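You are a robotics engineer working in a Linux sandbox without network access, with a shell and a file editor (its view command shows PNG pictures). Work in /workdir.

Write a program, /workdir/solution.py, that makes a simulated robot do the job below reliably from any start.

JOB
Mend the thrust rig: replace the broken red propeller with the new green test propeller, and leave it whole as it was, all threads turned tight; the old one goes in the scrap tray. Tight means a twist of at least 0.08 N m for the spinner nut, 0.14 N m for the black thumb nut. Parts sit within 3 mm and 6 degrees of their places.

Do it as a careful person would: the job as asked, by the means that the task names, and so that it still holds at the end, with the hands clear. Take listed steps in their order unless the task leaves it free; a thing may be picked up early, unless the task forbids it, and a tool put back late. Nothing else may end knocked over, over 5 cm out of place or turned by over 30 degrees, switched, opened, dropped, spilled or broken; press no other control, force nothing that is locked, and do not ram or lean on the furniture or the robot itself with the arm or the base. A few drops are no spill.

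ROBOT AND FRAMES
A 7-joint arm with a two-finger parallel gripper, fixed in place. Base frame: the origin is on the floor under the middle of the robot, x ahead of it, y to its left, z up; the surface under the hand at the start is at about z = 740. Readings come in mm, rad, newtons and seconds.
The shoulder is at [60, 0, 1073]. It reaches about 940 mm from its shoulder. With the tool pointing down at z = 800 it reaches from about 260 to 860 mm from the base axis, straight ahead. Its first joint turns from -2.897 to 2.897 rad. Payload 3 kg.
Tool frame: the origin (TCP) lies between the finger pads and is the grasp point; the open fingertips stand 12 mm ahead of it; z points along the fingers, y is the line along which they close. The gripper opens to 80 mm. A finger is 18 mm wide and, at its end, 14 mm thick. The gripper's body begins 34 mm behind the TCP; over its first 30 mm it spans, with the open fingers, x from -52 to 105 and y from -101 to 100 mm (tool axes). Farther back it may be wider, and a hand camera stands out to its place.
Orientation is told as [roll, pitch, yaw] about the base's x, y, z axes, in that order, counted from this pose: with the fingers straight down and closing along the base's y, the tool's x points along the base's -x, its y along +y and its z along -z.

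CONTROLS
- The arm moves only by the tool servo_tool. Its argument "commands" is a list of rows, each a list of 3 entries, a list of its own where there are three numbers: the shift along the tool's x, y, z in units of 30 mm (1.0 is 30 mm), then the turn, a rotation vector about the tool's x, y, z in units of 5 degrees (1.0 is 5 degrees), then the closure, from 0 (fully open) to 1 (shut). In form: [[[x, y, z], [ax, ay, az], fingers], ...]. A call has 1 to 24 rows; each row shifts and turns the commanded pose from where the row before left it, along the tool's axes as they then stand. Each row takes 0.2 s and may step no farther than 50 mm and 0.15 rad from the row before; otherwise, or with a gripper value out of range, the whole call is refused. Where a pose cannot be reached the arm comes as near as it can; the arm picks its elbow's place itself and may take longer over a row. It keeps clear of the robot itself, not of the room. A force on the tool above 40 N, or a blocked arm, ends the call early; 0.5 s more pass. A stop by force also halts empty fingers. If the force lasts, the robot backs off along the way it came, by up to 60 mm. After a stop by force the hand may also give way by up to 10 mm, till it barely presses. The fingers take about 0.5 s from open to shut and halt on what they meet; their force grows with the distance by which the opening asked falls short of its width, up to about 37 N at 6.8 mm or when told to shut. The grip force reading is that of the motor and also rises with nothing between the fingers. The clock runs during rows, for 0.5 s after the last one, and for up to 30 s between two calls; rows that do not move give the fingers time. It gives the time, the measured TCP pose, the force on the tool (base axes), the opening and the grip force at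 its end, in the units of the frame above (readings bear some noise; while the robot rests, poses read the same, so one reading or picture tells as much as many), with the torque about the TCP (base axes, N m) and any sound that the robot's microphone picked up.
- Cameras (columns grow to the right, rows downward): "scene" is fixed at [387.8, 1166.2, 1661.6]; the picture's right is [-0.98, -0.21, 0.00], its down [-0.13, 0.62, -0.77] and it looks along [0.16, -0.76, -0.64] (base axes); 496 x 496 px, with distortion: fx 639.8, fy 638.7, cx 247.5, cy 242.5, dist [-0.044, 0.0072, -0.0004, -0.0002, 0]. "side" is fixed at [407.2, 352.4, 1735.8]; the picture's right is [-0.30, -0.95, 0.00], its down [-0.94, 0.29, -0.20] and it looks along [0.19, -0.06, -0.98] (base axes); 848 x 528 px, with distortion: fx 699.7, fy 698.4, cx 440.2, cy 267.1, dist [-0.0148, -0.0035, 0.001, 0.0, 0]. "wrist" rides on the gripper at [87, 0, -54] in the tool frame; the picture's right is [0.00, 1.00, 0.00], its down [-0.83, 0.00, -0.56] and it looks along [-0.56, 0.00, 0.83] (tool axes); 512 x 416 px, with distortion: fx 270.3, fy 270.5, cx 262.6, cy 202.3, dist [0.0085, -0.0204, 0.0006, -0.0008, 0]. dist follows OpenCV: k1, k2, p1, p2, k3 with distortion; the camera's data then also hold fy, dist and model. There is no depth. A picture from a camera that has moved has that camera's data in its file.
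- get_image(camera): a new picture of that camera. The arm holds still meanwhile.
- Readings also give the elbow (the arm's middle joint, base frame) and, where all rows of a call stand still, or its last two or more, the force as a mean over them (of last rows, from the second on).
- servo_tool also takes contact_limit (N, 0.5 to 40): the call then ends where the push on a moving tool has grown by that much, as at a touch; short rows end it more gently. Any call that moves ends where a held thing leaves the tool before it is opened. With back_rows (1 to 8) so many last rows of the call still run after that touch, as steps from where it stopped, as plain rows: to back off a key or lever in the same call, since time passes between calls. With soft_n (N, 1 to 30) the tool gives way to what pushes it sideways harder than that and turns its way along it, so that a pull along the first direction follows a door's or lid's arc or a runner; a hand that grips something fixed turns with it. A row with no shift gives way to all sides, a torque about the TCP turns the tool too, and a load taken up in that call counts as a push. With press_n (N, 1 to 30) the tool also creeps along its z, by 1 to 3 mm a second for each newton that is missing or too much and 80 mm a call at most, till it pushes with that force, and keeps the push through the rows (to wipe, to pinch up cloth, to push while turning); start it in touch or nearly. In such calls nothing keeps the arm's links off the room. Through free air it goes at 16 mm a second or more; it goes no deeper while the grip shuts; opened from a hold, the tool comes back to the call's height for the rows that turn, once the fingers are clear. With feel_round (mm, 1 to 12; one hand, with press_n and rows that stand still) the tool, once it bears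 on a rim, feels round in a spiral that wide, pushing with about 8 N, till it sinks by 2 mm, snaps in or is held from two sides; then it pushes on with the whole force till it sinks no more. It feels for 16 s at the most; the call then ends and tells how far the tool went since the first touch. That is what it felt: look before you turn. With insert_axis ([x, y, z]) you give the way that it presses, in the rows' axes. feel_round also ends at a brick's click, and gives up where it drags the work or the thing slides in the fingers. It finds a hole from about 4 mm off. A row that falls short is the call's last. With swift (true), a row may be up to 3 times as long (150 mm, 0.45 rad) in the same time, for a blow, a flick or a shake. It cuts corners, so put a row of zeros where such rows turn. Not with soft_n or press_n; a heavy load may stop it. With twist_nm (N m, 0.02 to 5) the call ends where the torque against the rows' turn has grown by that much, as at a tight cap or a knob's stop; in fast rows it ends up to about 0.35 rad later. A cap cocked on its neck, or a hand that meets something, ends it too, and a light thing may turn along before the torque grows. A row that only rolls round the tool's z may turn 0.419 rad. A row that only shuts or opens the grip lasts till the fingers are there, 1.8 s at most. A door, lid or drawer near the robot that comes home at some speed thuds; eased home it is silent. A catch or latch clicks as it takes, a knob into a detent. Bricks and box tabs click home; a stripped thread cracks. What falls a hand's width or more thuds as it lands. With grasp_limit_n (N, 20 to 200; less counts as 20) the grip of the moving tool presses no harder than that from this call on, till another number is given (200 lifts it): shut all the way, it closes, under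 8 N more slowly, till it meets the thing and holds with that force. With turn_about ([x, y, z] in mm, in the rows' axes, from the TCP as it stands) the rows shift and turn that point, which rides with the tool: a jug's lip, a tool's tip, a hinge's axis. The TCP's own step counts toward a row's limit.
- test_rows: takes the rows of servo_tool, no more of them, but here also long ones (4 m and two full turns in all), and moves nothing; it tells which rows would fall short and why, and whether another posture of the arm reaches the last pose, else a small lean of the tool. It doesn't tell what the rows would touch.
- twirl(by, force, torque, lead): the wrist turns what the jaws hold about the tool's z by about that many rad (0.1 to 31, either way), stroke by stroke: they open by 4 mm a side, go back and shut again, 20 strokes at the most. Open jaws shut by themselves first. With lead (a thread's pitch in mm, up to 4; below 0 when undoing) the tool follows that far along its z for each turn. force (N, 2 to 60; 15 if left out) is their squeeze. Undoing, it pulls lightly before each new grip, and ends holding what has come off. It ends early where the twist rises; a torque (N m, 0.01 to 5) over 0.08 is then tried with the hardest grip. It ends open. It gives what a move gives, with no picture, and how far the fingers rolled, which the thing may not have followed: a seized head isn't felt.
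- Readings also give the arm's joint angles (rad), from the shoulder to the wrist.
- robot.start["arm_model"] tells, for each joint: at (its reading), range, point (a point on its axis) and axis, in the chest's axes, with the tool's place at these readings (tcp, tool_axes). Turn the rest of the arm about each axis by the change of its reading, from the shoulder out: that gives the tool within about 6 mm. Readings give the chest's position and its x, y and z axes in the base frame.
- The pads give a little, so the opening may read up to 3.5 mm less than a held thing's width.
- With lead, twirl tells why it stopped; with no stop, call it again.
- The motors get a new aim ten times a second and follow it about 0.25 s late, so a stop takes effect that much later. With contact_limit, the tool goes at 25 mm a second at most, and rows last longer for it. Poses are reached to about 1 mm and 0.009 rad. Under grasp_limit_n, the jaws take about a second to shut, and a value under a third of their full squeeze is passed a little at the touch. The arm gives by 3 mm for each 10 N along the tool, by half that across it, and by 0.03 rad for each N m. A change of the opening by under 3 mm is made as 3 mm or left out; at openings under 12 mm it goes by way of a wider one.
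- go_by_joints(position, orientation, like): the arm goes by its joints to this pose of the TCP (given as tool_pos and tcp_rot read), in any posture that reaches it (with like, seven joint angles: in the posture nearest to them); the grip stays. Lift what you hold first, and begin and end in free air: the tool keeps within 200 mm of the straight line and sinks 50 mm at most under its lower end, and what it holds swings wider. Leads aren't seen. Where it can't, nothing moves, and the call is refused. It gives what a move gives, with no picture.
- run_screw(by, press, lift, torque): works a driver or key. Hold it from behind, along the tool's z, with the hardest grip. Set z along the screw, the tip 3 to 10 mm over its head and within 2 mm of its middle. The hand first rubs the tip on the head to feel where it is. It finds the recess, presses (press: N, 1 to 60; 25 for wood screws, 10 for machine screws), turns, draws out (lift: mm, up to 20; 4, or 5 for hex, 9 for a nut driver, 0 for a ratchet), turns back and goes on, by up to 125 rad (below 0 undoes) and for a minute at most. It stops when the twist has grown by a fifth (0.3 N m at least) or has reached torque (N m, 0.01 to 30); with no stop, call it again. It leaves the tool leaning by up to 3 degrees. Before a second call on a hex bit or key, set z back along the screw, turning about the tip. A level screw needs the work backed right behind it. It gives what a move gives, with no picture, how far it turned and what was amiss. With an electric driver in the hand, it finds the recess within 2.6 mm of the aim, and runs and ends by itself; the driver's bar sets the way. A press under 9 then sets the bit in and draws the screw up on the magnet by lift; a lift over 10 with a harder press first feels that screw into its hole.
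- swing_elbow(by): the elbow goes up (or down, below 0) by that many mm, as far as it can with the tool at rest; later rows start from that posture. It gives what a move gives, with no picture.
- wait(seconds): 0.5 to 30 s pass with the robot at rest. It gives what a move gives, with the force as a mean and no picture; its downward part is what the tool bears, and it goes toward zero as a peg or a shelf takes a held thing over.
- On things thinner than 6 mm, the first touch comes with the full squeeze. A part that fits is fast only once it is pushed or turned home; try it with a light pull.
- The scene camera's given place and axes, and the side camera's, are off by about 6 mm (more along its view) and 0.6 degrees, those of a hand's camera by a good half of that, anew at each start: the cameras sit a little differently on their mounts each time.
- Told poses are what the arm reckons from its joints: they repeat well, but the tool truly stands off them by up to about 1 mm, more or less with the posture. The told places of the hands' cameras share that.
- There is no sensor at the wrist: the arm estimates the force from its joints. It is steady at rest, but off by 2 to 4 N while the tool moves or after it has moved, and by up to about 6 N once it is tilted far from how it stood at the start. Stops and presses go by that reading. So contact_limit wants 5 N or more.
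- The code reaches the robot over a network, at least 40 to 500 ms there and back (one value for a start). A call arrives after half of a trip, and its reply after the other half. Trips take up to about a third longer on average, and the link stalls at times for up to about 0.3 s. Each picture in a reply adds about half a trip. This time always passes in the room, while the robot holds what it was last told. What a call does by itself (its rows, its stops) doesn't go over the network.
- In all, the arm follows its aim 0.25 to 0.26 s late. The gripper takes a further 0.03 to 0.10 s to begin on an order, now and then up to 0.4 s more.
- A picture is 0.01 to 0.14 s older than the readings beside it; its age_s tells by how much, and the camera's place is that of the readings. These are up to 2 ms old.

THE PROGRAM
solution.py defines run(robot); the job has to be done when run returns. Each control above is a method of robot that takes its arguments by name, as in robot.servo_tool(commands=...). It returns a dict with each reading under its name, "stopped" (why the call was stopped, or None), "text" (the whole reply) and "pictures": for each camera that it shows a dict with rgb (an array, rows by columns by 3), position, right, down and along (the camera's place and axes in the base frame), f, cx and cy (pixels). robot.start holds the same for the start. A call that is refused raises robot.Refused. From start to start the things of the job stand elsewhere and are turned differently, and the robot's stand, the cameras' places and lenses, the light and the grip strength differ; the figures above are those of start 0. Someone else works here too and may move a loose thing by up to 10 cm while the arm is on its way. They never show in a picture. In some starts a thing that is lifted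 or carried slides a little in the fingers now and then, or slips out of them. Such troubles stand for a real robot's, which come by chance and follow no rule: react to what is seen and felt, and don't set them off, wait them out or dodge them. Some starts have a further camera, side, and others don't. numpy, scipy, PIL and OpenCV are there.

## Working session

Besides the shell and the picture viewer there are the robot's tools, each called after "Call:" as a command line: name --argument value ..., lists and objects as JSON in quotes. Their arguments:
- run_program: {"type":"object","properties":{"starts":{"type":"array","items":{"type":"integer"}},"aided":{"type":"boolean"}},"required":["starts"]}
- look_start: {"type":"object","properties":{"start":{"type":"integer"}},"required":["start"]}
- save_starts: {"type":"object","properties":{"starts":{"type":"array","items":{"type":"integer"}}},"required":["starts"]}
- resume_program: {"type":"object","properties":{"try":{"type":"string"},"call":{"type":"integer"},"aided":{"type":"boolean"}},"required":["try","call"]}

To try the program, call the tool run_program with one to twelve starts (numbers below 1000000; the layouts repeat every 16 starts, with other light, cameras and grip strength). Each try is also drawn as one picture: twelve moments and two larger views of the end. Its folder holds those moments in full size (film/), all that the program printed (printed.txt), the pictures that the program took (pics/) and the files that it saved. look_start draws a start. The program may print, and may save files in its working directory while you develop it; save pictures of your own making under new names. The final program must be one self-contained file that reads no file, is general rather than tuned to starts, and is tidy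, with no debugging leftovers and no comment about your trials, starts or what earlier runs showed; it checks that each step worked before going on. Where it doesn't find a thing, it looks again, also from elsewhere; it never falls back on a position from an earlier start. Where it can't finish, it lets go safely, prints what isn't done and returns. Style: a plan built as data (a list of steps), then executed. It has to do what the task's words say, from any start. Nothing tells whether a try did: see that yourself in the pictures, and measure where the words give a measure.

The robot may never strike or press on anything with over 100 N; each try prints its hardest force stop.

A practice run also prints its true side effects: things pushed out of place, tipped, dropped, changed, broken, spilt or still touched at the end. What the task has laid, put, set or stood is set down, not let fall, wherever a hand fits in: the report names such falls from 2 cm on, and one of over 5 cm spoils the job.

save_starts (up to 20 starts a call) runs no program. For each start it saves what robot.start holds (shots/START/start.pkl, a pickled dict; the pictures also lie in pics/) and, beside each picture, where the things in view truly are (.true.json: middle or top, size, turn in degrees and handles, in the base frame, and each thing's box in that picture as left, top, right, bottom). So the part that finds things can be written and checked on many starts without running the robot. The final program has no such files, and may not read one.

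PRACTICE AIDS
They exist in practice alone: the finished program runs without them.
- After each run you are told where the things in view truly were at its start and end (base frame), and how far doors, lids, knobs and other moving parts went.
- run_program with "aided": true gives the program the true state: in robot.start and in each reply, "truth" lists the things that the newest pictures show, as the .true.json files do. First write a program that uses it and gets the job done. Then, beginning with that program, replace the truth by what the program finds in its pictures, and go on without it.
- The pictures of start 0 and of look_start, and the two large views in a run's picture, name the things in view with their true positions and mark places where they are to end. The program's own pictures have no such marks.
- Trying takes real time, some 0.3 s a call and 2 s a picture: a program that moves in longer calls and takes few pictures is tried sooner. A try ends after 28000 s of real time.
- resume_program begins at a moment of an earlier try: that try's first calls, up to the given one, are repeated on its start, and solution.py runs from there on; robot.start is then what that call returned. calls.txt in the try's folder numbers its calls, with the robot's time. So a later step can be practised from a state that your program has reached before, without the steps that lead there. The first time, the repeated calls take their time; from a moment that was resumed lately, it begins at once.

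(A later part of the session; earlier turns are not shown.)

```bash
cd /workdir && cat src/c_arm.py && sed -n 1,330p src/d_job.py
```

```text
# ---------------------------------------------------------------- the arm

HAND_DOWN = np.diag([-1.0, 1.0, -1.0])
TWIST_RANGE = (-1.85, 3.45)        # the hand's yaw less the arm's bearing, as the wrist allows
STROKE = TWIST_RANGE[1] - TWIST_RANGE[0]


def orientation(yaw, tilt=NO_TILT):
    return turn(tilt) @ spin(yaw) @ HAND_DOWN


def yaw_and_tilt(axes, near):
    side = np.cross(-UP, axes[:, 2])
    tilt = side * np.arcsin(np.linalg.norm(side)) / max(np.linalg.norm(side), 1e-9)
    level = turn(-tilt) @ axes @ HAND_DOWN
    return float(nearest_angle(direction(level[:, 0]), near)), tilt


def pitched(yaw, pitch):
    """The tilt that keeps the jaws level; above 0, the fingers point ahead and the camera dips."""
    return np.cross(heading(yaw), UP) * pitch


def hover(tilt):
    """The height of the TCP at which the fingertips just clear a level surface."""
    angle = np.linalg.norm(tilt)
    return (TIP + 1.5) * np.cos(angle) + 9 * np.sin(angle)


def hand_gaps(points, place, yaw, tilt, opening):
    """How near each piece of the hand comes to the points, at this pose and on its way there along its own axis."""
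    fingers = [(-wide, wide, *sorted((side * opening / 2, side * (opening / 2 + thick))), front)
               for wide, thick, front in ((9.5, 14.5, TIP), (11, 27, -8)) for side in (1, -1)]
    x, y, z = ((points - place) @ orientation(yaw, tilt)).T
    return np.sqrt([np.min((x - x.clip(left, right)) ** 2 + (y - y.clip(low, high)) ** 2 + (z - front).clip(0) ** 2,
                           initial=1e4) for left, right, low, high, front in HAND + fingers])


class Arm:
    """Moves in the base frame. A pose is a place, a yaw and a small tilt (a rotation vector)."""

    def __init__(self, robot):
        self.robot, self.now = robot, robot.start
        joints = np.array(robot.start['arm_model']['point'], float)
        self.shoulder = np.array(robot.start['chest position'], float) + joints[1]
        self.span = np.linalg.norm(joints[3] - joints[1]) + np.linalg.norm(joints[5] - joints[3]) - 3
        self.closure = float(np.clip(1 - self.opening / 80, 0, 1))
        self.mount = np.zeros(7)
        eye, axes = camera_pose(robot.start['pictures']['wrist'])
        self.seen_by_camera = axes.T @ (self.place - eye), axes.T @ self.axes
        self.sync()

    @property
    def place(self):
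        return np.array(self.now['tool_pos'], float)

    @property
    def axes(self):
        return Rotation.from_euler('xyz', self.now['tcp_rot']).as_matrix() @ HAND_DOWN

    @property
    def opening(self):
        return self.now['opening']

    @property
    def empty(self):
        return self.opening < 1.5

    def measured(self):
        joints = self.now['joint angles']
        return (self.place, *yaw_and_tilt(self.axes, joints[0] + joints[2] - joints[6]))

    def sync(self):
        self.aim, self.yaw, self.tilt = self.measured()

    def call(self, control, **arguments):
        try:
            reply = getattr(self.robot, control)(**arguments)
        except self.robot.Refused as refusal:
            self.sync()
            raise Trouble(f'{control} was refused: {refusal}')
        if 'tool_pos' in reply:
            self.now = reply
        return reply

    def look(self, camera='wrist'):
        picture = self.call('get_image', camera=camera)['pictures'][camera]
        if camera != 'wrist':
            return View(picture)
        eye, axes = camera_pose(picture)
        return View(picture, self.mount, (eye + axes @ self.seen_by_camera[0], axes @ self.seen_by_camera[1]))

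    def bearing(self, place):
        return direction(place - self.shoulder)

    def can_turn(self, place, yaw):
        return TWIST_RANGE[0] <= yaw - self.bearing(place) <= TWIST_RANGE[1]

    def reaches(self, place, tilt):
        wrist = place + turn(tilt) @ (207 * UP - 88 * heading(self.bearing(place)))
        return np.linalg.norm(wrist - self.shoulder) <= self.span

    def lean(self, place):
        """The least outward tilt of the hand that brings `place` within reach."""
        for angle in np.radians(np.arange(0, 25, 0.25)):
            tilt = pitched(self.bearing(place), angle)
            if self.reaches(place, tilt):
                break
        return tilt

    def row(self, place, yaw, tilt):
        before = orientation(self.yaw, self.tilt)
        shift = before.T @ (place - self.aim)
        swing = Rotation.from_matrix(before.T @ orientation(yaw, tilt)).as_rotvec()
        self.aim, self.yaw, self.tilt = place, yaw, tilt
        return [(shift / 30).tolist(), (swing / np.radians(5)).tolist(), self.closure]

    def path(self, place, yaw=None, tilt=None, step=45.0, sweep=0.14):
        """Rows in a straight line; a long way is eased at both ends."""
        start = self.aim, self.yaw, self.tilt
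        way = (place - self.aim, 0.0 if yaw is None else yaw - self.yaw, NO_TILT if tilt is None else tilt - self.tilt)
        rows = max(np.linalg.norm(way[0]) / step, (abs(way[1]) + np.linalg.norm(way[2])) / sweep, 1)
        eased = step > 20 and rows > 1
        shares = np.linspace(0, 1, int(np.ceil(rows * 1.5 + 1 if eased else rows)) + 1)[1:]
        if eased:
            shares = shares ** 2 * (3 - 2 * shares)
        return [self.row(*(first + share * part for first, part in zip(start, way))) for share in shares]

    def back(self, by):
        """The place that far back along the hand's own axis."""
        return self.aim + turn(self.tilt) @ UP * by

    def roll(self, yaw, rise=0.0, sweep=0.41):
        """Rows that turn the hand about its own axis."""
        return self.path(self.back(rise), yaw, step=1.0, sweep=sweep)

    def rest(self, rows=1):
        return [[[0, 0, 0], [0, 0, 0], self.closure]] * rows

    def jaws(self, width):
        self.closure = float(np.clip(1 - width / 80, 0, 1))
        return self.rest()

    def send(self, rows, **options):
        """Run the rows; returns why they were stopped, if they were."""
        for first in range(0, len(rows), 24):
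            stopped = self.call('servo_tool', commands=rows[first:first + 24], **options)['stopped']
            if stopped:
                self.sync()
                return stopped
        return None

    def run(self, rows, **options):
        stopped = self.send(rows, **options)
        if stopped:
            raise Trouble(stopped)

    def creep(self, place, yaw=None, tilt=None, limit=12):
        """Go slowly where something could be in the way."""
        self.run(self.path(place, yaw, tilt, step=5.0) + self.rest(), contact_limit=limit)

    def square_elbow(self):
        """In free air: bring the elbow back over the line from the shoulder to the hand, if it has drifted aside.

        A hand that is rolled far round draws the elbow aside by itself, so the drift can only be told otherwise.
        """
        joints, aim = np.array(self.now['joint angles']), self.aim
        if abs(joints[2]) > 0.3 and abs(self.yaw - self.bearing(aim)) < 1:
            self.run(self.path(self.back(50)) + self.rest())
            joints[[0, 2, 4, 6]] = self.bearing(aim), 0, 0, self.bearing(aim) - self.yaw
            with suppress(Trouble):
                self.call('go_by_joints', position=self.now['tool_pos'], orientation=self.now['tcp_rot'],
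                          like=joints.tolist())
            yaw, tilt = self.yaw, self.tilt
            self.sync()
            self.run(self.path(aim, yaw, tilt) + self.rest())

    def settle(self, place, yaw, tilt, within=0.3, tries=4):
        """Close the last millimetre to a pose in free air.

        The arm ignores small steps and overshoots the way it came, so each try
        backs off and comes in again by the same way, aimed against the last miss.
        """
        back = UP * 2.6 + heading(self.bearing(place) + np.pi / 2) * 1.5
        for _ in range(tries):
            at, at_yaw, at_tilt = self.measured()
            miss = place - at
            if (np.linalg.norm(miss * [1, 1, 0.5]) < within and abs(yaw - at_yaw) < within / 40
                    and np.linalg.norm(tilt - at_tilt) < within / 30):
                return
            if np.linalg.norm(miss) > 4:
                raise Trouble('the hand does not get to its place')
            aim = self.aim + miss
            self.run(self.path(aim + back, self.yaw + yaw - at_yaw, self.tilt + tilt - at_tilt) + self.rest()
                     + self.path(aim) + self.rest())

    def close_in(self, place, yaw, tilt):
        self.sync()
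        self.creep(place, yaw, tilt)
        self.settle(place, yaw, tilt)

    def touch(self, floor, limit=5):
        """Go down till the hand bears on something; returns its height there, or None at `floor`."""
        for _ in range(6):
            reach = min(self.aim[2] - floor, 19.0)
            if reach < 0.2:
                return None
            self.send(self.path(self.aim - UP * reach, step=0.8), contact_limit=limit)
            height = self.place[2]
            self.send(self.path(self.aim - UP * 1.6) + self.rest())
            if height - self.place[2] < 0.7:
                height = self.place[2]
                self.send(self.path(self.aim + UP * 1.2))
                return height
        return None

    def grip(self, force):
        self.run(self.jaws(0) + self.rest(), grasp_limit_n=force)
        return self.opening


# ---------------------------------------------------------------- the job

@dataclass
class Part:
    name: str
    shape: list                    # upright solids on its foot
    wide: float                    # between the jaws
    tall: float
    middle: float                  # height over its foot at which it shows in a picture
    grip: float                    # height of the TCP over its foot
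    seat: float                    # height of its foot on the rig
    reach: float                   # its radius, with the fingers round it
    along: float = 0.0             # its place along the guard's bar
    door: tuple = (-150, 0, 0)     # from its home to where it is carried on and off the rig, in the rig's axes
    across: float = 0.0            # between jaws that stand a quarter turn off, unless it is round
    tight: float = 0.0             # the twist asked for, N m
    lead_in: float = 0.0           # height over its seat at which it rests on the bare thread
    colour: object = None
    length: float = 0.0
    on_rig: bool = True
    fell: bool = False             # it has slipped from the fingers, and so may lie anyhow
    place: np.ndarray = None       # its foot, where last seen or put
    yaw: float = 0.0
    home: np.ndarray = None        # its foot on the rig
    spot: np.ndarray = None        # the place on the bench that is kept for it
    rise: float = 0.0              # how far a nut stands over its seat
    in_hand: np.ndarray = None     # its foot in the hand's frame
    askew: float = 0.0             # its yaw less the hand's
    lean: np.ndarray = None        # the hand's tilt, at yaw 0, with which it stands upright
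    sag: float = 0.0               # how far it may hang below its foot in the hand

    @property
    def at_home(self):
        """On the rig, or lying loose where it belongs."""
        return self.on_rig or apart(self.place, self.home) < 8

    def width(self, askew=None):
        """What comes between the jaws when they stand that much askew."""
        askew = self.askew if askew is None else askew
        return max(self.wide, self.wide * abs(np.cos(askew)) + self.across * abs(np.sin(askew)))


def rig_parts():
    nut = dict(grip=13.5, reach=26, lead_in=5.0)
    thumb = dict(nut, shape=[(0, 0, 0, 0, 10, 0, 12)], wide=20.0, tall=12.0, middle=8.0, tight=0.14,
                 seat=GUARD_SEAT + GUARD_THICK)
    guard = [(0, 0, 0, 0, 70, 0, GUARD_THICK), (0, 0, 83, 0, BAR_HALF, 0, GUARD_THICK), (0, 0, 8, 0, 9, 0, GUARD_TALL)]
    blades = dict(shape=[(0, 0, 55, 0, 9, 0, 10)], wide=HUB_WIDE, tall=HUB_TALL, middle=5.0, grip=13.7,
                  seat=HUB_SEAT, reach=65, across=40.0)
    parts = [Part('near thumb nut', along=-POST_SPAN, door=(-46, -46, 0), **thumb),
             Part('far thumb nut', along=POST_SPAN, door=(-90, 0, 0), **thumb),
             Part('guard', guard, wide=17.5, tall=GUARD_TALL, middle=3.0, grip=19.0, seat=GUARD_SEAT, reach=92,
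                  across=34.0),
             Part('spinner nut', [(0, 0, 0, 0, 7.5, 0, 21)], wide=15.0, tall=21.0, middle=15.0, seat=75.8,
                  tight=0.08, **nut),
             Part('red propeller', colour=redness, length=104, **blades),
             Part('green propeller', colour=greenness, length=127, on_rig=False, **blades)]
    return {part.name: part for part in parts}


class Job:
    CLEAR = 165.0                  # height of the TCP at which the hand clears the rig
    CONE = 0.45                    # half of a stroke that swings the leaning hand round a nut

    def __init__(self, robot):
        self.arm = Arm(robot)
        self.cameras = [name for name in ('side', 'scene') if name in robot.start['pictures']]
        self.parts = rig_parts()
        self.guard = self.parts['guard']
        self.nuts = [part for part in self.parts.values() if part.tight]
        self.bench = BENCH
        self.rig = self.tray = self.held = None
        self.away = None           # the bearing from the rig's front to its back
        self.blade_yaw = None      # how the old blades stood
        self.grid = self.bare = self.clutter = None
        self.before = None         # pictures of the rig, and the nuts as they lay in them
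        self.vain_grips = []

    # ------------------------------------------------------------ getting about

    def level(self, place, height):
        return at_height(place, self.bench + height)

    def over(self, place, tilt):
        """Where a hand that backs out of `place` along its own axis is clear of the rig, however it is rolled."""
        back, clear = turn(tilt) @ UP, self.CLEAR + 60 * max(np.linalg.norm(tilt) - 0.15, 0)
        return place + back * max(self.bench + clear - place[2], 0) / back[2]

    def rise(self):
        arm = self.arm
        over = self.over(arm.aim, arm.tilt)
        if arm.place[2] < over[2] - 3:
            arm.creep(over) if np.linalg.norm(arm.tilt) > 0.2 else arm.run(arm.path(over, step=25))

    def travel(self, place, yaw, tilt=None):
        """Out, across, and slowly in along the hand's axis to `place`."""
        arm = self.arm
        self.rise()
        arm.sync()
        if tilt is None:
            tilt = max(arm.lean(place), arm.lean(self.over(place, NO_TILT)), key=np.linalg.norm)
        over = self.over(place, tilt)
        rows = arm.roll(yaw) if abs(yaw - arm.yaw) > 1.5 and arm.can_turn(arm.aim, yaw) else []
        arm.run(rows + arm.path(over, yaw, tilt) + arm.rest())
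        arm.square_elbow()
        if place[2] < over[2]:
            arm.creep(place)

    def solids(self, but):
        """Points all through the rig, the tray and the parts other than `but`."""
        things = [(FITTINGS, self.level(self.rig.place, 0), self.away),
                  (TRAY, self.level(self.tray.place, 0), self.tray.yaw)] if self.tray else []
        things += [(part.shape, part.place, part.yaw) for part in self.parts.values() if part is not but]
        return np.concatenate([fill(*thing) for thing in things])

    def clear_height(self, solids, place, yaw, tilt):
        """The least height of the TCP at which the hand and the held part pass over all that is there."""
        part = self.held
        foot = orientation(yaw, tilt) @ part.in_hand
        solids = solids[distances(solids, place) < 220]
        on_wood = self.room(part, place) > part.reach + 6 and np.linalg.norm(tilt) < 0.2
        ground = np.max(solids[distances(solids, place + foot) < part.reach + 6, 2] - self.bench,
                        initial=3 if on_wood else CLUTTER)
        least, height = ground + 7 + 0.35 * part.tall + part.sag - foot[2], self.CLEAR
        while height > least:
            gap = hand_gaps(solids, self.level(place, height), yaw, tilt, part.width()).min()
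            if gap < 9:
                break
            height -= gap - 7
        return max(height, least)

    def door(self, part):
        return part.home + spin(self.away) @ part.door

    def carry(self, place, yaw, tilt):
        """Take the held part to over `place`, no higher than things require, so that a fall would be short."""
        arm, part, rows = self.arm, self.held, []
        solids = self.solids(part)
        arm.sync()
        while arm.aim[2] < self.bench + self.clear_height(solids, arm.aim, arm.yaw, arm.tilt) - 12:
            rows += arm.path(arm.back(14), step=20)
        by_door = (apart(arm.aim, part.home) < 20) != (apart(place, part.home) < 20)
        stops = np.array([arm.aim] + [self.door(part)] * by_door + [place])
        marks = np.cumsum([0] + [apart(*leg) + 0.01 for leg in zip(stops, stops[1:])])
        leans = spin(-arm.yaw) @ arm.tilt, spin(-yaw) @ tilt
        count = max(marks[-1] / 14, (abs(yaw - arm.yaw) + np.linalg.norm(leans[1] - leans[0])) / 0.13)
        way = []
        for share in np.linspace(0, 1, int(count) + 2):
            turned = arm.yaw + (yaw - arm.yaw) * share
            way.append((np.array([np.interp(share * marks[-1], marks, axis) for axis in stops.T]),
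                        turned, spin(turned) @ (leans[0] + (leans[1] - leans[0]) * share)))
        heights = [self.clear_height(solids, *pose) for pose in way]
        for (point, *axes), height in zip(way[1:], np.maximum(heights[:-1], heights[1:])):
            if abs(self.bench + height - arm.aim[2]) > 4:
                rows += arm.path(self.level(arm.aim, height), step=20)
            rows += arm.path(self.level(point, height), *axes, step=20)
        arm.run(rows + arm.rest())
        self.check_hold()

    def roomiest(self, part, choices, shut=False):
        """Of the poses (place, yaw, tilt, cost) at a part, the one in reach where the hand is least hemmed in."""
        arm = self.arm
        choices = [(place, yaw, tilt, cost) for place, yaw, tilt, cost in choices if arm.can_turn(place, yaw)
                   and arm.reaches(place, tilt) and arm.reaches(self.over(place, tilt), tilt)
                   and apart(self.over(place, tilt), arm.shoulder) > 210]
        if not choices:
            raise Trouble(f'the {part.name} is out of reach')
        clouds = [points[distances(points, choices[0][0]) < 300] for points in (self.solids(part), self.clutter)]

        def hemmed_in(place, yaw, tilt, cost):
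            opening = 0 if shut else part.width(None if self.held else part.yaw - yaw) + MARGIN
            known, other = (hand_gaps(points[points[:, 2] > place[2] - hover(tilt) + 1], place, yaw, tilt, opening)
                            for points in clouds)
            if known[:len(HAND)].min() < 1.5:
                return np.inf
            return cost + np.sum(400 * np.exp(-known / 2) + 60 * np.exp(-other / 2))

        costs = [hemmed_in(*choice) for choice in choices]
        if min(costs) == np.inf:
            raise Trouble(f'there is no room for the hand at the {part.name}')
        return choices[np.argmin(costs)][:3]

    def yaws_along(self, place, yaw):
        """The hand's yaws along a line, each with a cost that favours the camera on the robot's side."""
        bearing = self.arm.bearing(place)
        choices = nearest_angle(yaw, bearing, np.pi) + np.pi * np.arange(-1, 2)
        return [(one, 2 * abs(one - bearing - 0.3)) for one in choices]

    # ------------------------------------------------------------ looking for things

    def look_at(self, place, height, yaw=None):
        """A picture from the hand, with `place` well in front of the fingers."""
        yaw = self.arm.bearing(place) if yaw is None else yaw
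        self.travel(self.level(place - heading(yaw) * height / 7, height), yaw)
        return self.arm.look()

    def lookouts(self):
        """Pictures from high over the bench, beginning near the rig."""
        arm = self.arm
        first = arm.bearing(self.rig.place if self.rig else arm.place)
        for radius, aside in ((480, 0), (480, -0.55), (480, 0.55), (620, 0), (620, -0.5), (380, -1.1), (380, 1.1)):
            self.travel(self.level(arm.shoulder + heading(first + aside) * radius, 310), first + aside)
            yield arm.look()

    def overviews(self):
        """Pictures of the rig from two fixed places before it."""
        self.rise()
        self.arm.run(self.arm.jaws(80))
        for before, height in ((90, 175), (170, 330)):
            self.travel(self.level(self.rig.place - heading(self.away) * before, height), self.away)
            yield self.arm.look()

    def confirm(self, find, height, hint):
        """Look at a likely place from close by, and follow up what shows near it."""
        for _ in range(3):
            if hint is None or apart(hint, self.arm.shoulder) > 880:
                break
            at_rig = self.away is not None and apart(hint, self.rig.place) < 150
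            view = self.look_at(hint, 190 + max(height - 40, 0), self.away if at_rig else None)
            seen = find(view, self.level(hint, height), 130)
            if seen and apart(seen.place, hint) < 30:
                seen.eye = view.eye
                return seen
            hint = seen and seen.place
        return None

    def search(self, name, find, height, last=None):
        """Find a thing: where it was, else with the room's cameras, else from all over the bench."""
        def hints():
            yield last
            middle = self.level(self.rig.place if self.rig else self.arm.place, height)
            for camera in self.cameras:
                yield find(self.arm.look(camera), middle, 600)
            for view in self.lookouts():
                yield find(view, self.level(self.arm.place + heading(self.arm.yaw) * 60, height), 350)

        for hint in filter(None, hints()):
            seen = self.confirm(find, height, hint.place)
            if seen:
                return seen
        raise Trouble(f'the {name} is not to be seen')

    def finder(self, part):
        if part is self.guard:
            return find_guard
        if part.colour:
            return lambda *where: find_propeller(*where, part.colour, part.length, self.rig.place)
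        solids = self.solids(part)
        others = self.clutter[distances(self.clutter, self.rig.place) > 200]

        def find(view, centre, half):
            found = [one for one in find_nuts(view, centre, half, bool(part.along), solids)
                     if distances(others, one.place).min(initial=99) > 6 or apart(one.place, part.place) < 15]
            return min(found, key=lambda one: apart(one.place, part.place if half > 200 else centre), default=None)
        return find

    def note_scene(self):
        """Keep pictures of the rig, by which a nut that falls can be told from all else."""
        self.before = list(self.overviews()), [fill(nut.shape, nut.place) for nut in self.nuts]

    def find_fallen(self, part):
        """Look for a part that may have come down on or near the rig."""
        plate, find = self.level(self.rig.place, PLATE_TOP + 4), self.finder(part)
        for old, view in zip(self.before[0], self.overviews()):
            if part is self.guard:
                seen = find_leaning_guard(view, self.level(plate - heading(self.away) * 70, 0), self.away + np.pi)
            elif part.colour:
                seen = find(view, plate, 160)
            else:
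                seen = self.find_fallen_nut(part, old, view)
            if seen:
                seen.eye = view.eye if seen.eye is None else seen.eye
                return seen
        return None

    def find_fallen_nut(self, nut, old, view):
        """A change on bare wood has to look like the nut; on anything else it is taken on trust, for a while."""
        solids = self.solids(nut)
        ignored = self.before[1] + [fill(other.shape, other.place) for other in self.nuts if other is not nut]
        for change in find_changes(old, view, self.level(self.rig.place, PLATE_TOP + 4), np.concatenate(ignored)):
            if distances(solids, change.place).min() > 20:
                seen = self.confirm(self.finder(nut), nut.middle, change.place)
                if seen:
                    return seen
            elif sum(apart(place, change.place) < 20 for place, _, _ in self.vain_grips) < 4:
                return change
        return None

    def seek(self, part):
        find, height = self.finder(part), part.place[2] - self.bench + part.middle
        seen = self.confirm(find, height, part.place)
        if part.fell and (not seen or apart(seen.place, self.rig.place) < 175):
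            fallen = self.find_fallen(part)
            if fallen and (not seen or part is self.guard or apart(fallen.place, seen.place) > 15):
                seen = fallen
        seen = seen or self.search(part.name, find, height)
        part.place, part.yaw = at_height(seen.place, part.place[2]), seen.yaw
        return seen

    def come_close(self, part, seen, yaw, over):
        """Stand `over` the bench above a loose part, and see that it is still there."""
        for _ in range(3):
            last, seen = seen, self.finder(part)(self.look_at(seen.place, over, yaw), seen.place, 40)
            if seen is None:
                break
            if apart(seen.place, last.place) < 7:
                return seen
        raise Trouble(f'the {part.name} is not where it was seen')

    # ------------------------------------------------------------ holding and letting go

    def shut_on(self, part, force=FIRM):
        if abs(self.arm.grip(force) - part.width()) > 3.5:
            raise Trouble(f'the jaws did not get the {part.name}')

    def check_hold(self):
        part = self.held
        if part and self.arm.empty:
            self.note_left(part, fell=True)
            raise Trouble(f'the {part.name} slipped from the fingers')

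    def note_left(self, part, fell=False):
        arm = self.arm
        part.place, part.yaw = self.level(arm.place + arm.axes @ part.in_hand, 0), arm.yaw + part.askew
        part.fell, self.held = part.fell or fell, None

    def lift(self, part, foot, by, sag=0.0):
        """Draw a gripped part straight up, off whatever its foot stands on."""
        arm = self.arm
        _, yaw, tilt = arm.measured()
```

```bash
cd /workdir && sed -n 331,720p src/d_job.py
```

```text
        part.in_hand, part.lean, part.sag = arm.axes.T @ (foot - arm.place) * [1, 0, 1], spin(-yaw) @ tilt, sag
        if arm.send(arm.path(arm.aim + UP * by, step=2.0), contact_limit=11 if part.tight else 18) and not arm.empty:
            part.on_rig = part.at_home and not sag
            raise Trouble(f'the {part.name} sticks')
        self.held, part.on_rig = part, False
        self.check_hold()

    def let_go(self, part):
        arm = self.arm
        arm.run(arm.jaws(max(arm.opening, part.wide) + 14) + arm.rest())
        self.held = None
        arm.sync()
        arm.creep(arm.back(part.tall + 14))

    def lower_onto(self, part, place, yaws):
        """Bring the held part, upright and at the best of the (yaw, cost), down till it stands at `place`."""
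        arm, choices = self.arm, []
        for yaw, cost in yaws:
            tilt = spin(yaw) @ part.lean
            pose = place - orientation(yaw, tilt) @ part.in_hand
            choices.append((pose, yaw, max(tilt, arm.lean(pose), key=np.linalg.norm), cost))
        pose, yaw, tilt = self.roomiest(part, choices)
        self.carry(pose, yaw, tilt)
        if arm.aim[2] > pose[2] + 18 + part.sag:
            arm.creep(pose + UP * (14 + part.sag))
        height = arm.touch(place[2] + TIP - 3)
        self.check_hold()
        if height is None or height > pose[2] + 4 + 0.35 * part.tall + part.sag:
            self.bare &= distances(self.grid, place) > 20
            raise Trouble(f'the {part.name} did not come to stand')

    def set_aside(self, part):
        """Stand the held part on its spot, or on another if something has come to lie there."""
        if part.spot is None or self.room(part, part.spot) < part.reach + 4:
            part.spot = self.free_spot(part)
        self.lower_onto(part, part.spot, [(self.arm.yaw + more, 3 * abs(more)) for more in np.arange(-16, 17) * 0.2])
        self.note_left(part)
        self.let_go(part)

    def recover(self):
        """After a trouble: keep what is safely held, leave all else, and get clear."""
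        arm = self.arm
        arm.sync()
        if self.held and arm.empty:
            self.note_left(self.held, fell=True)
        if self.held:
            arm.send(arm.path(arm.back(20), step=5.0), contact_limit=20)
        else:
            arm.send(arm.jaws(min(max(arm.opening + 8, 30), 80)) + arm.rest())
            arm.send(arm.path(self.over(arm.aim, arm.tilt), step=5.0), contact_limit=20)

    def stand_down(self):
        """Put down whatever is held, on a free spot or else right below, and take the hand up."""
        for last_resort in (False, False, True):
            try:
                self.recover()
                if self.held and last_resort:
                    self.arm.send(self.arm.path(self.level(self.arm.aim, TIP), step=5.0), contact_limit=6)
                    self.let_go(self.held)
                elif self.held:
                    self.set_aside(self.held)
                return self.rise()
            except Exception as trouble:
                print(f'standing down: {trouble}')

    # ------------------------------------------------------------ the rig and the bench

    def find_rig(self):
        self.arm.run(self.arm.jaws(80))
        self.rig = self.search('rig', find_guard, GUARD_SEAT + 3)

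    def measure_rig(self):
        """Feel the guard's height, then find its place and the camera's mount from four sides."""
        arm, rough = self.arm, self.rig
        bearing = arm.bearing(rough.place)
        views = [self.look_at(rough.place - heading(bearing) * 60, 260)]
        for quarter in range(4):
            self.travel(self.level(rough.place, 175), bearing - 1.5 + quarter * np.pi / 2)
            views.append(arm.look())
        rough.place = self.level(rough.place, GUARD_SEAT)
        rough = calibrate(views, rough)[1]
        if rough.score < 0.35:
            self.rig = None
            self.find_rig()
            raise Trouble('the guard does not show clearly')
        yaw = nearest_angle(rough.yaw + np.pi / 2, bearing + 0.8, np.pi)
        self.bench = self.feel_top(rough.place + UP * GUARD_TALL, yaw) - GUARD_SEAT - GUARD_TALL
        arm.run(arm.jaws(80))
        rough.place = self.level(rough.place, GUARD_SEAT)
        arm.mount, self.rig = calibrate(views, rough)
        self.rig.yaw = nearest_angle(self.rig.yaw, bearing, np.pi)
        self.away = nearest_angle(self.rig.yaw + np.pi / 2, bearing, np.pi)
        for part in self.parts.values():
            part.home = self.level(self.rig.place + heading(self.rig.yaw) * part.along, part.seat)
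            part.place, part.yaw = part.home, self.rig.yaw

    def feel_top(self, top, yaw):
        """The height of a flat top near `top`, felt with the shut fingers."""
        arm = self.arm
        arm.run(arm.jaws(0))
        self.travel(top + UP * (TIP + 9), yaw)
        height = arm.touch(top[2] + TIP - 8)
        tilt = np.linalg.norm(arm.tilt)
        self.rise()
        if height is None:
            raise Trouble('the fingers felt nothing where they should')
        return height - TIP - (9 * tilt if tilt > 0.02 else 0)

    def survey_bench(self):
        """Find the spare parts, chart the bare wood before the rig and keep a spot on it for each part."""
        rig, green = self.rig, self.parts['green propeller']
        self.bare = seen = False
        for along in (100, -180):
            view = self.look_at(rig.place + heading(rig.yaw) * along - heading(self.away) * 240, 320, self.away)
            wood, known = self.chart_wood(view)
            self.bare, seen = self.bare | wood, seen | known
        behind = (self.grid - rig.place) @ heading(self.away)
        taken = ndimage.binary_opening(seen & ~self.bare) & (distances(self.grid, rig.place) > 135)
        taken[1::2], taken[:, 1::2] = False, False
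        self.clutter = np.concatenate([self.grid[taken & ((height <= CLUTTER) | (behind > 130))] + UP * height
                                       for height in (12, 25, CLUTTER, 70, 110)])
        spare = self.search(green.name, self.finder(green), PEG_SEAT + green.middle)
        green.place, green.yaw = self.level(spare.place, PEG_SEAT), spare.yaw
        self.bare &= (behind < 0) & (distances(self.grid, green.place) > 50)
        self.seek_tray()
        for part in sorted(self.parts.values(), key=lambda one: -one.reach):
            if not part.colour:
                part.spot = self.free_spot(part)

    def seek_tray(self):
        self.tray = self.search('scrap tray', lambda *where: find_tray(*where, self.rig.place), TRAY_RIM - 8, self.tray)
        return self.tray

    def chart_wood(self, view):
        """Which cells of the bench's grid show bare wood, and which show at all."""
        chart = Chart(view, self.level(self.rig.place, 0), 520, 4.0)
        self.grid = chart.points
        wood = ndimage.binary_closing(wooden(chart) & (chart.rgb[..., 0] > 0.45 * wood_tone(chart)[1]))
        return wood, ndimage.binary_erosion(chart.known, iterations=2)

    def check_spot(self, part):
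        """Take whatever has come to lie near the part's spot off the chart of bare wood."""
        wood, known = self.chart_wood(self.look_at(part.spot, 220))
        for other in self.parts.values():
            if not other.on_rig:
                known &= distances(self.grid, other.place) > other.reach
        self.bare &= wood | ~known | (distances(self.grid, part.spot) > part.reach + 30)

    def room(self, part, place):
        """How far the bare wood reaches round `place`, up to the other loose parts."""
        gaps = [apart(place, other.place) - other.reach + 10 for other in self.parts.values()
                if other is not part and not other.on_rig]
        return min([distances(self.grid[~self.bare], place).min()] + gaps)

    def free_spot(self, part):
        """Bare wood in easy reach, clear of the rig, the way to it, the edges and the other parts and their spots."""
        spare = ndimage.distance_transform_edt(self.bare) * 4.0 - part.reach
        for other in self.parts.values():
            taken = other.spot if other.on_rig else other.place
            if other is not part and taken is not None:
                spare = np.minimum(spare, distances(self.grid, taken) - other.reach - part.reach)
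        reach, away = distances(self.grid, self.arm.shoulder), distances(self.grid, self.rig.place)
        in_the_way = np.maximum(part.reach + 90 - distances(self.grid, self.door(self.guard)), 0)
        worth = np.minimum(spare, 40) + 3 * np.minimum(spare - 12, 0) - 0.1 * away - in_the_way
        worth[(reach < 370) | (reach > 730) | (away < (190 if part is self.guard else 215)) | (spare < 0)] = -np.inf
        if not np.isfinite(worth.max()):
            raise Trouble(f'there is no room for the {part.name}')
        return self.grid[np.unravel_index(np.argmax(worth), worth.shape)]

    # ------------------------------------------------------------ picking parts up

    def hold(self, part):
        """Have the part in hand, wherever it lies by now; a propeller squarely by its hub."""
        if self.held is part and not (part.colour and part.sag):
            self.check_hold()
        elif part is self.guard:
            self.pick_guard()
        elif part.colour:
            self.pick_propeller(part)
        elif part.at_home:
            self.unscrew(part)
        else:
            self.grab(part, self.seek(part))

    def miss(self, part, what):
        """A loose part that is not where it belongs after all has to be sought."""
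        if not part.on_rig and part.at_home:
            part.place = self.level(self.door(part), 0)
        return Trouble(f'the {part.name} {what}')

    def reach_for(self, part, seen, grips, shut=False):
        """Bring the fingertips down round a part that lies anyhow, or shut onto its top; returns its foot.

        Of the grips (yaw, pitch, cost) the roomiest is taken, and one that came to nothing is not soon taken again.
        """
        arm, solids = self.arm, self.solids(part)

        def ground(place):
            under = solids[(distances(solids, place) < 4) & (solids[:, 2] < self.bench + 45), 2]
            return at_height(place, under.max(initial=self.bench))

        sight = seen.place - seen.eye
        foot = ground(seen.place + sight * (ground(seen.place)[2] + part.middle - seen.place[2]) / sight[2])
        choices = []
        for (yaw, pitch, cost), higher in product(grips, (part.tall,) if shut else (0, PLATE_TOP - 1)):
            tilt = pitched(yaw, pitch)
            place = foot + UP * (hover(tilt) + higher) - heading(yaw) * 3 * np.sin(pitch)
            again = sum(apart(place, at) < 15 and abs(yaw - at_yaw) < 0.5 and np.linalg.norm(tilt - at_tilt) < 0.2
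                        for at, at_yaw, at_tilt in self.vain_grips)
            choices.append((place, yaw, tilt, cost + 6 * higher + 40 * again))
        place, yaw, tilt = self.roomiest(part, choices, shut)
        self.vain_grips.append((place, yaw, tilt))
        self.rise()
        arm.run(arm.jaws(0 if shut else part.width(part.yaw - yaw) + MARGIN))
        self.travel(place + turn(tilt) @ UP * 14, yaw, tilt)
        arm.send(arm.path(place + turn(tilt) @ UP * 2, step=1.5) + arm.rest(), contact_limit=7)
        arm.touch(self.bench + hover(tilt))
        return foot

    def free_grips(self, seen, askew=None):
        """Grips at all pitches, and at all yaws or else at these angles to the part's line."""
        bearing = self.arm.bearing(seen.place)
        yaws = ([(seen.yaw + half * np.pi + off, 60 * abs(off)) for half in range(-2, 4) for off in askew] if askew
                else [(bearing + more, 0) for more in np.arange(*TWIST_RANGE, 0.2)])
        return [(yaw, pitch, cost + 20 * abs(pitch) + abs(yaw - bearing))
                for yaw, cost in yaws for pitch in (*PITCH_RANGE, -0.5, -0.3, -0.15, 0, 0.15, 0.35)]

    def grab(self, part, seen, grips=None):
        grips = grips or self.free_grips(seen, part.colour and (0, -0.35, 0.35, -0.7, 0.7))
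        foot = self.reach_for(part, seen, grips)
        if not 1.5 < self.arm.grip(LIGHT if part.colour else FIRM) < part.wide + 10:
            raise Trouble(f'the jaws did not get the {part.name}')
        self.lift(part, foot, 8, sag=0.25 * part.reach)
        self.vain_grips.clear()

    def draw(self, part, seen, way):
        """Press the shut fingertips on a propeller and draw it along the bench."""
        arm = self.arm
        foot = self.reach_for(part, seen, self.free_grips(seen), shut=True)
        arm.send(arm.rest(5) + arm.path(arm.aim + way, step=4.0), press_n=7, insert_axis=(-arm.axes[2]).tolist())
        arm.sync()
        part.place = self.level(foot + way, 0)

    def lay_free(self, part):
        """See that a loose part lies on open wood, with room for the hand all round."""
        back = heading(self.away)
        for _ in range(4):
            if part.at_home and not self.held:
                self.hold(part)
            if self.held:
                self.set_aside(part)
            seen = self.seek(part)
            at_rig = apart(seen.place, self.rig.place) < (135 if part.colour else 205)
            if not at_rig and self.room(part, seen.place) > 25 and not self.arm.lean(part.place).any():
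                return seen
            if at_rig and part.colour:
                self.draw(part, seen, back * np.dot(self.door(part) - seen.place - back * 10, back))
            else:
                self.grab(part, seen)
        raise Trouble(f'the {part.name} does not lie free')

    def lay_flat(self, part):
        """Feel whether a fallen propeller lies flat; one that stands on edge is drawn sideways to topple it."""
        for _ in range(4):
            seen = self.lay_free(part)
            top = self.feel_top(self.level(seen.place, part.wide), self.arm.bearing(seen.place))
            if top < self.bench + part.tall + 2.5:
                return seen
            aside = heading(seen.yaw + np.pi / 2) * 30
            self.draw(part, seen, max(aside, -aside, key=lambda way: self.room(part, seen.place + way)))
        raise Trouble(f'the {part.name} does not lie flat')

    def tip_over(self, nut, yaw):
        """Turn the nut's side that faces along `yaw` downward; returns the way that its top faces then.

        The hand has to lean for that. Where it has no room to, the nut is first swivelled on the bench.
        """
        seen = self.seek(nut)
        arm, pose = self.arm, nut.place + UP * nut.grip
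        grips = [(yaw + swivel + np.pi * half, PITCH_RANGE[1 - half % 2], 10 * abs(swivel))
                 for swivel in np.arange(-3, 4) * np.pi / 4 for half in range(-3, 4)]
        _, best, tilt = self.roomiest(nut, [(pose, one, pitched(one, pitch), cost) for one, pitch, cost in grips])
        pitch = np.dot(tilt, pitched(best, 1))
        swivel = nearest_angle(best + np.pi * (pitch < 0) - yaw, 0)
        if abs(swivel) > 0.1:
            arm.run(arm.jaws(nut.wide + MARGIN))
            self.travel(pose, nearest_angle(yaw, arm.bearing(pose) + 0.8 - swivel / 2, np.pi))
            arm.grip(LIGHT)
            arm.run(arm.roll(arm.yaw + swivel, sweep=0.2) + arm.jaws(nut.wide + MARGIN) + arm.rest())
            seen = self.seek(nut)
        self.grab(nut, seen, [(best, pitch, 0)])
        nut.lean = pitched(0, sum(PITCH_RANGE)) - nut.lean
        nut.in_hand = orientation(0, nut.lean).T @ -UP * hover(nut.lean)
        self.set_aside(nut)
        return self.arm.yaw + np.pi * (np.dot(nut.lean, pitched(0, 1)) > 0)

    def stand_up(self, nut):
        """Turn a lying nut square to the jaws, feel which end of the spinner is its foot, and tip it onto that."""
        arm, pose = self.arm, nut.place + UP * nut.grip
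        yaws = arm.bearing(pose) - 0.4 + np.arange(4) * np.pi / 4
        arm.run(arm.jaws(46))
        self.travel(pose, yaws[0])
        for yaw in yaws:
            arm.run(arm.jaws(46) + arm.roll(yaw) + arm.rest())
            if arm.grip(LIGHT) < min(nut.wide, nut.tall) + 1.3:
                break
        if nut.along:
            yaw += np.pi / 2
        else:
            arm.run(arm.jaws(30) + arm.path(pose + heading(yaw) * 15, step=8.0) + arm.rest())
            yaw += np.pi * (arm.grip(LIGHT) < 13.3)
        arm.run(arm.jaws(34) + arm.rest())
        self.tip_over(nut, yaw)

    def turn_over(self, nut):
        yaw = self.arm.bearing(nut.place)
        for _ in range(2):
            yaw = self.tip_over(nut, yaw)

    def centre_nut(self, nut):
        """Two grips at right angles bring a nut that stands on open wood onto the hand's axis."""
        arm = self.arm
        for _ in range(4):
            seen = self.lay_free(nut)
            bearing, either = arm.bearing(seen.place), nut.place + UP * (nut.tall + nut.wide) / 2
            if not nut.fell or -1.8 < self.feel_top(either, bearing) - self.bench - nut.tall < 3:
                break
            self.stand_up(nut)
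        else:
            raise Trouble(f'the {nut.name} does not stand up')
        facing = np.clip(nearest_angle(direction(self.rig.place - seen.place), bearing), bearing - 1.5, bearing + 1.5)
        foot = self.level(self.come_close(nut, seen, facing + np.pi / 2, 75).place, 0)
        arm.run(arm.jaws(nut.wide + 24) + arm.path(foot + UP * (nut.tall + TIP + 8), step=20))
        arm.creep(foot + UP * nut.grip)
        arm.settle(foot + UP * nut.grip, facing + np.pi / 2, NO_TILT, within=0.7)
        self.shut_on(nut, LIGHT)
        first = arm.place
        arm.run(arm.jaws(nut.wide + MARGIN) + arm.roll(facing) + arm.rest())
        self.shut_on(nut, LIGHT)
        ahead = arm.axes[:, 0] * [1, 1, 0]
        foot = self.level(arm.place + ahead * np.dot(first - arm.place, ahead), 0)
        lean = np.linalg.norm(self.thread_tilt(nut, cone=True))
        if lean:
            tilt = pitched(arm.yaw, lean)
            pose = self.nut_pose(nut, foot, tilt)
            arm.run(arm.jaws(nut.wide + 6) + arm.path(arm.aim + pose - arm.place, tilt=tilt, step=2.0) + arm.rest())
            arm.settle(pose, arm.yaw, tilt)
        self.shut_on(nut)
        self.lift(nut, foot, 8)

    def grip_top(self, part, foot, yaw, slant=NO_TILT):
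        """From close above, shut the jaws on the guard's block or on a hub."""
        arm, up = self.arm, turn(slant) @ UP
        pose = foot + up * part.grip
        tilt = slant if slant.any() else arm.lean(pose)
        near = pose + up * max(24, np.dot(arm.aim - pose, up) - 70)
        arm.run(arm.jaws(part.width() + MARGIN) + arm.path(near, yaw, tilt))
        arm.creep(pose)
        arm.settle(pose, yaw, tilt, within=0.4)
        self.shut_on(part)

    def pick_guard(self):
        """Grip the guard's block, square to the guard, which may lean on something after a fall."""
        arm, guard = self.arm, self.guard
        if guard.at_home:
            place, axes = guard.home, spin(self.rig.yaw)
            yaw = nearest_angle(self.rig.yaw, arm.bearing(place) + 0.8, np.pi)
            self.travel(self.level(place, self.CLEAR), yaw)
            view = arm.look()
        else:
            seen = self.seek(guard)
            up = turn(seen.tilt) @ UP
            pose = seen.place + up * (guard.grip - guard.middle)
            tilt = max(seen.tilt, arm.lean(pose), key=np.linalg.norm)
            yaw = self.roomiest(guard, [(pose, one, tilt, cost + 30 * askew) for askew in (0, np.pi / 2)
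                                        for one, cost in self.yaws_along(pose, seen.yaw - askew)])[1]
            self.travel(pose + up * 90 - heading(yaw) * 16, yaw, tilt)
            view = arm.look()
            seen = find_guard(view, seen.place, 40, seen.tilt) or seen
            place, axes = seen.place - up * guard.middle, turn(seen.tilt) @ spin(seen.yaw)
        doubt = 20 if guard.fell else 1
        foot, axes, share = locate_guard(view, place, axes, [5, 5, 0.3 * doubt], [0.005 * doubt, 0.005 * doubt, 0.1])
        if share < (0.18 if guard.fell else 0.3):
            raise self.miss(guard, 'does not show clearly')
        bar, slant = yaw_and_tilt(axes @ HAND_DOWN, yaw)
        if np.linalg.norm(slant) < 0.04:
            slant = NO_TILT
        if abs(foot[2] - place[2]) < 2:
            foot = at_height(foot, place[2])
        yaw = nearest_angle(bar, yaw, np.pi / 2)
```

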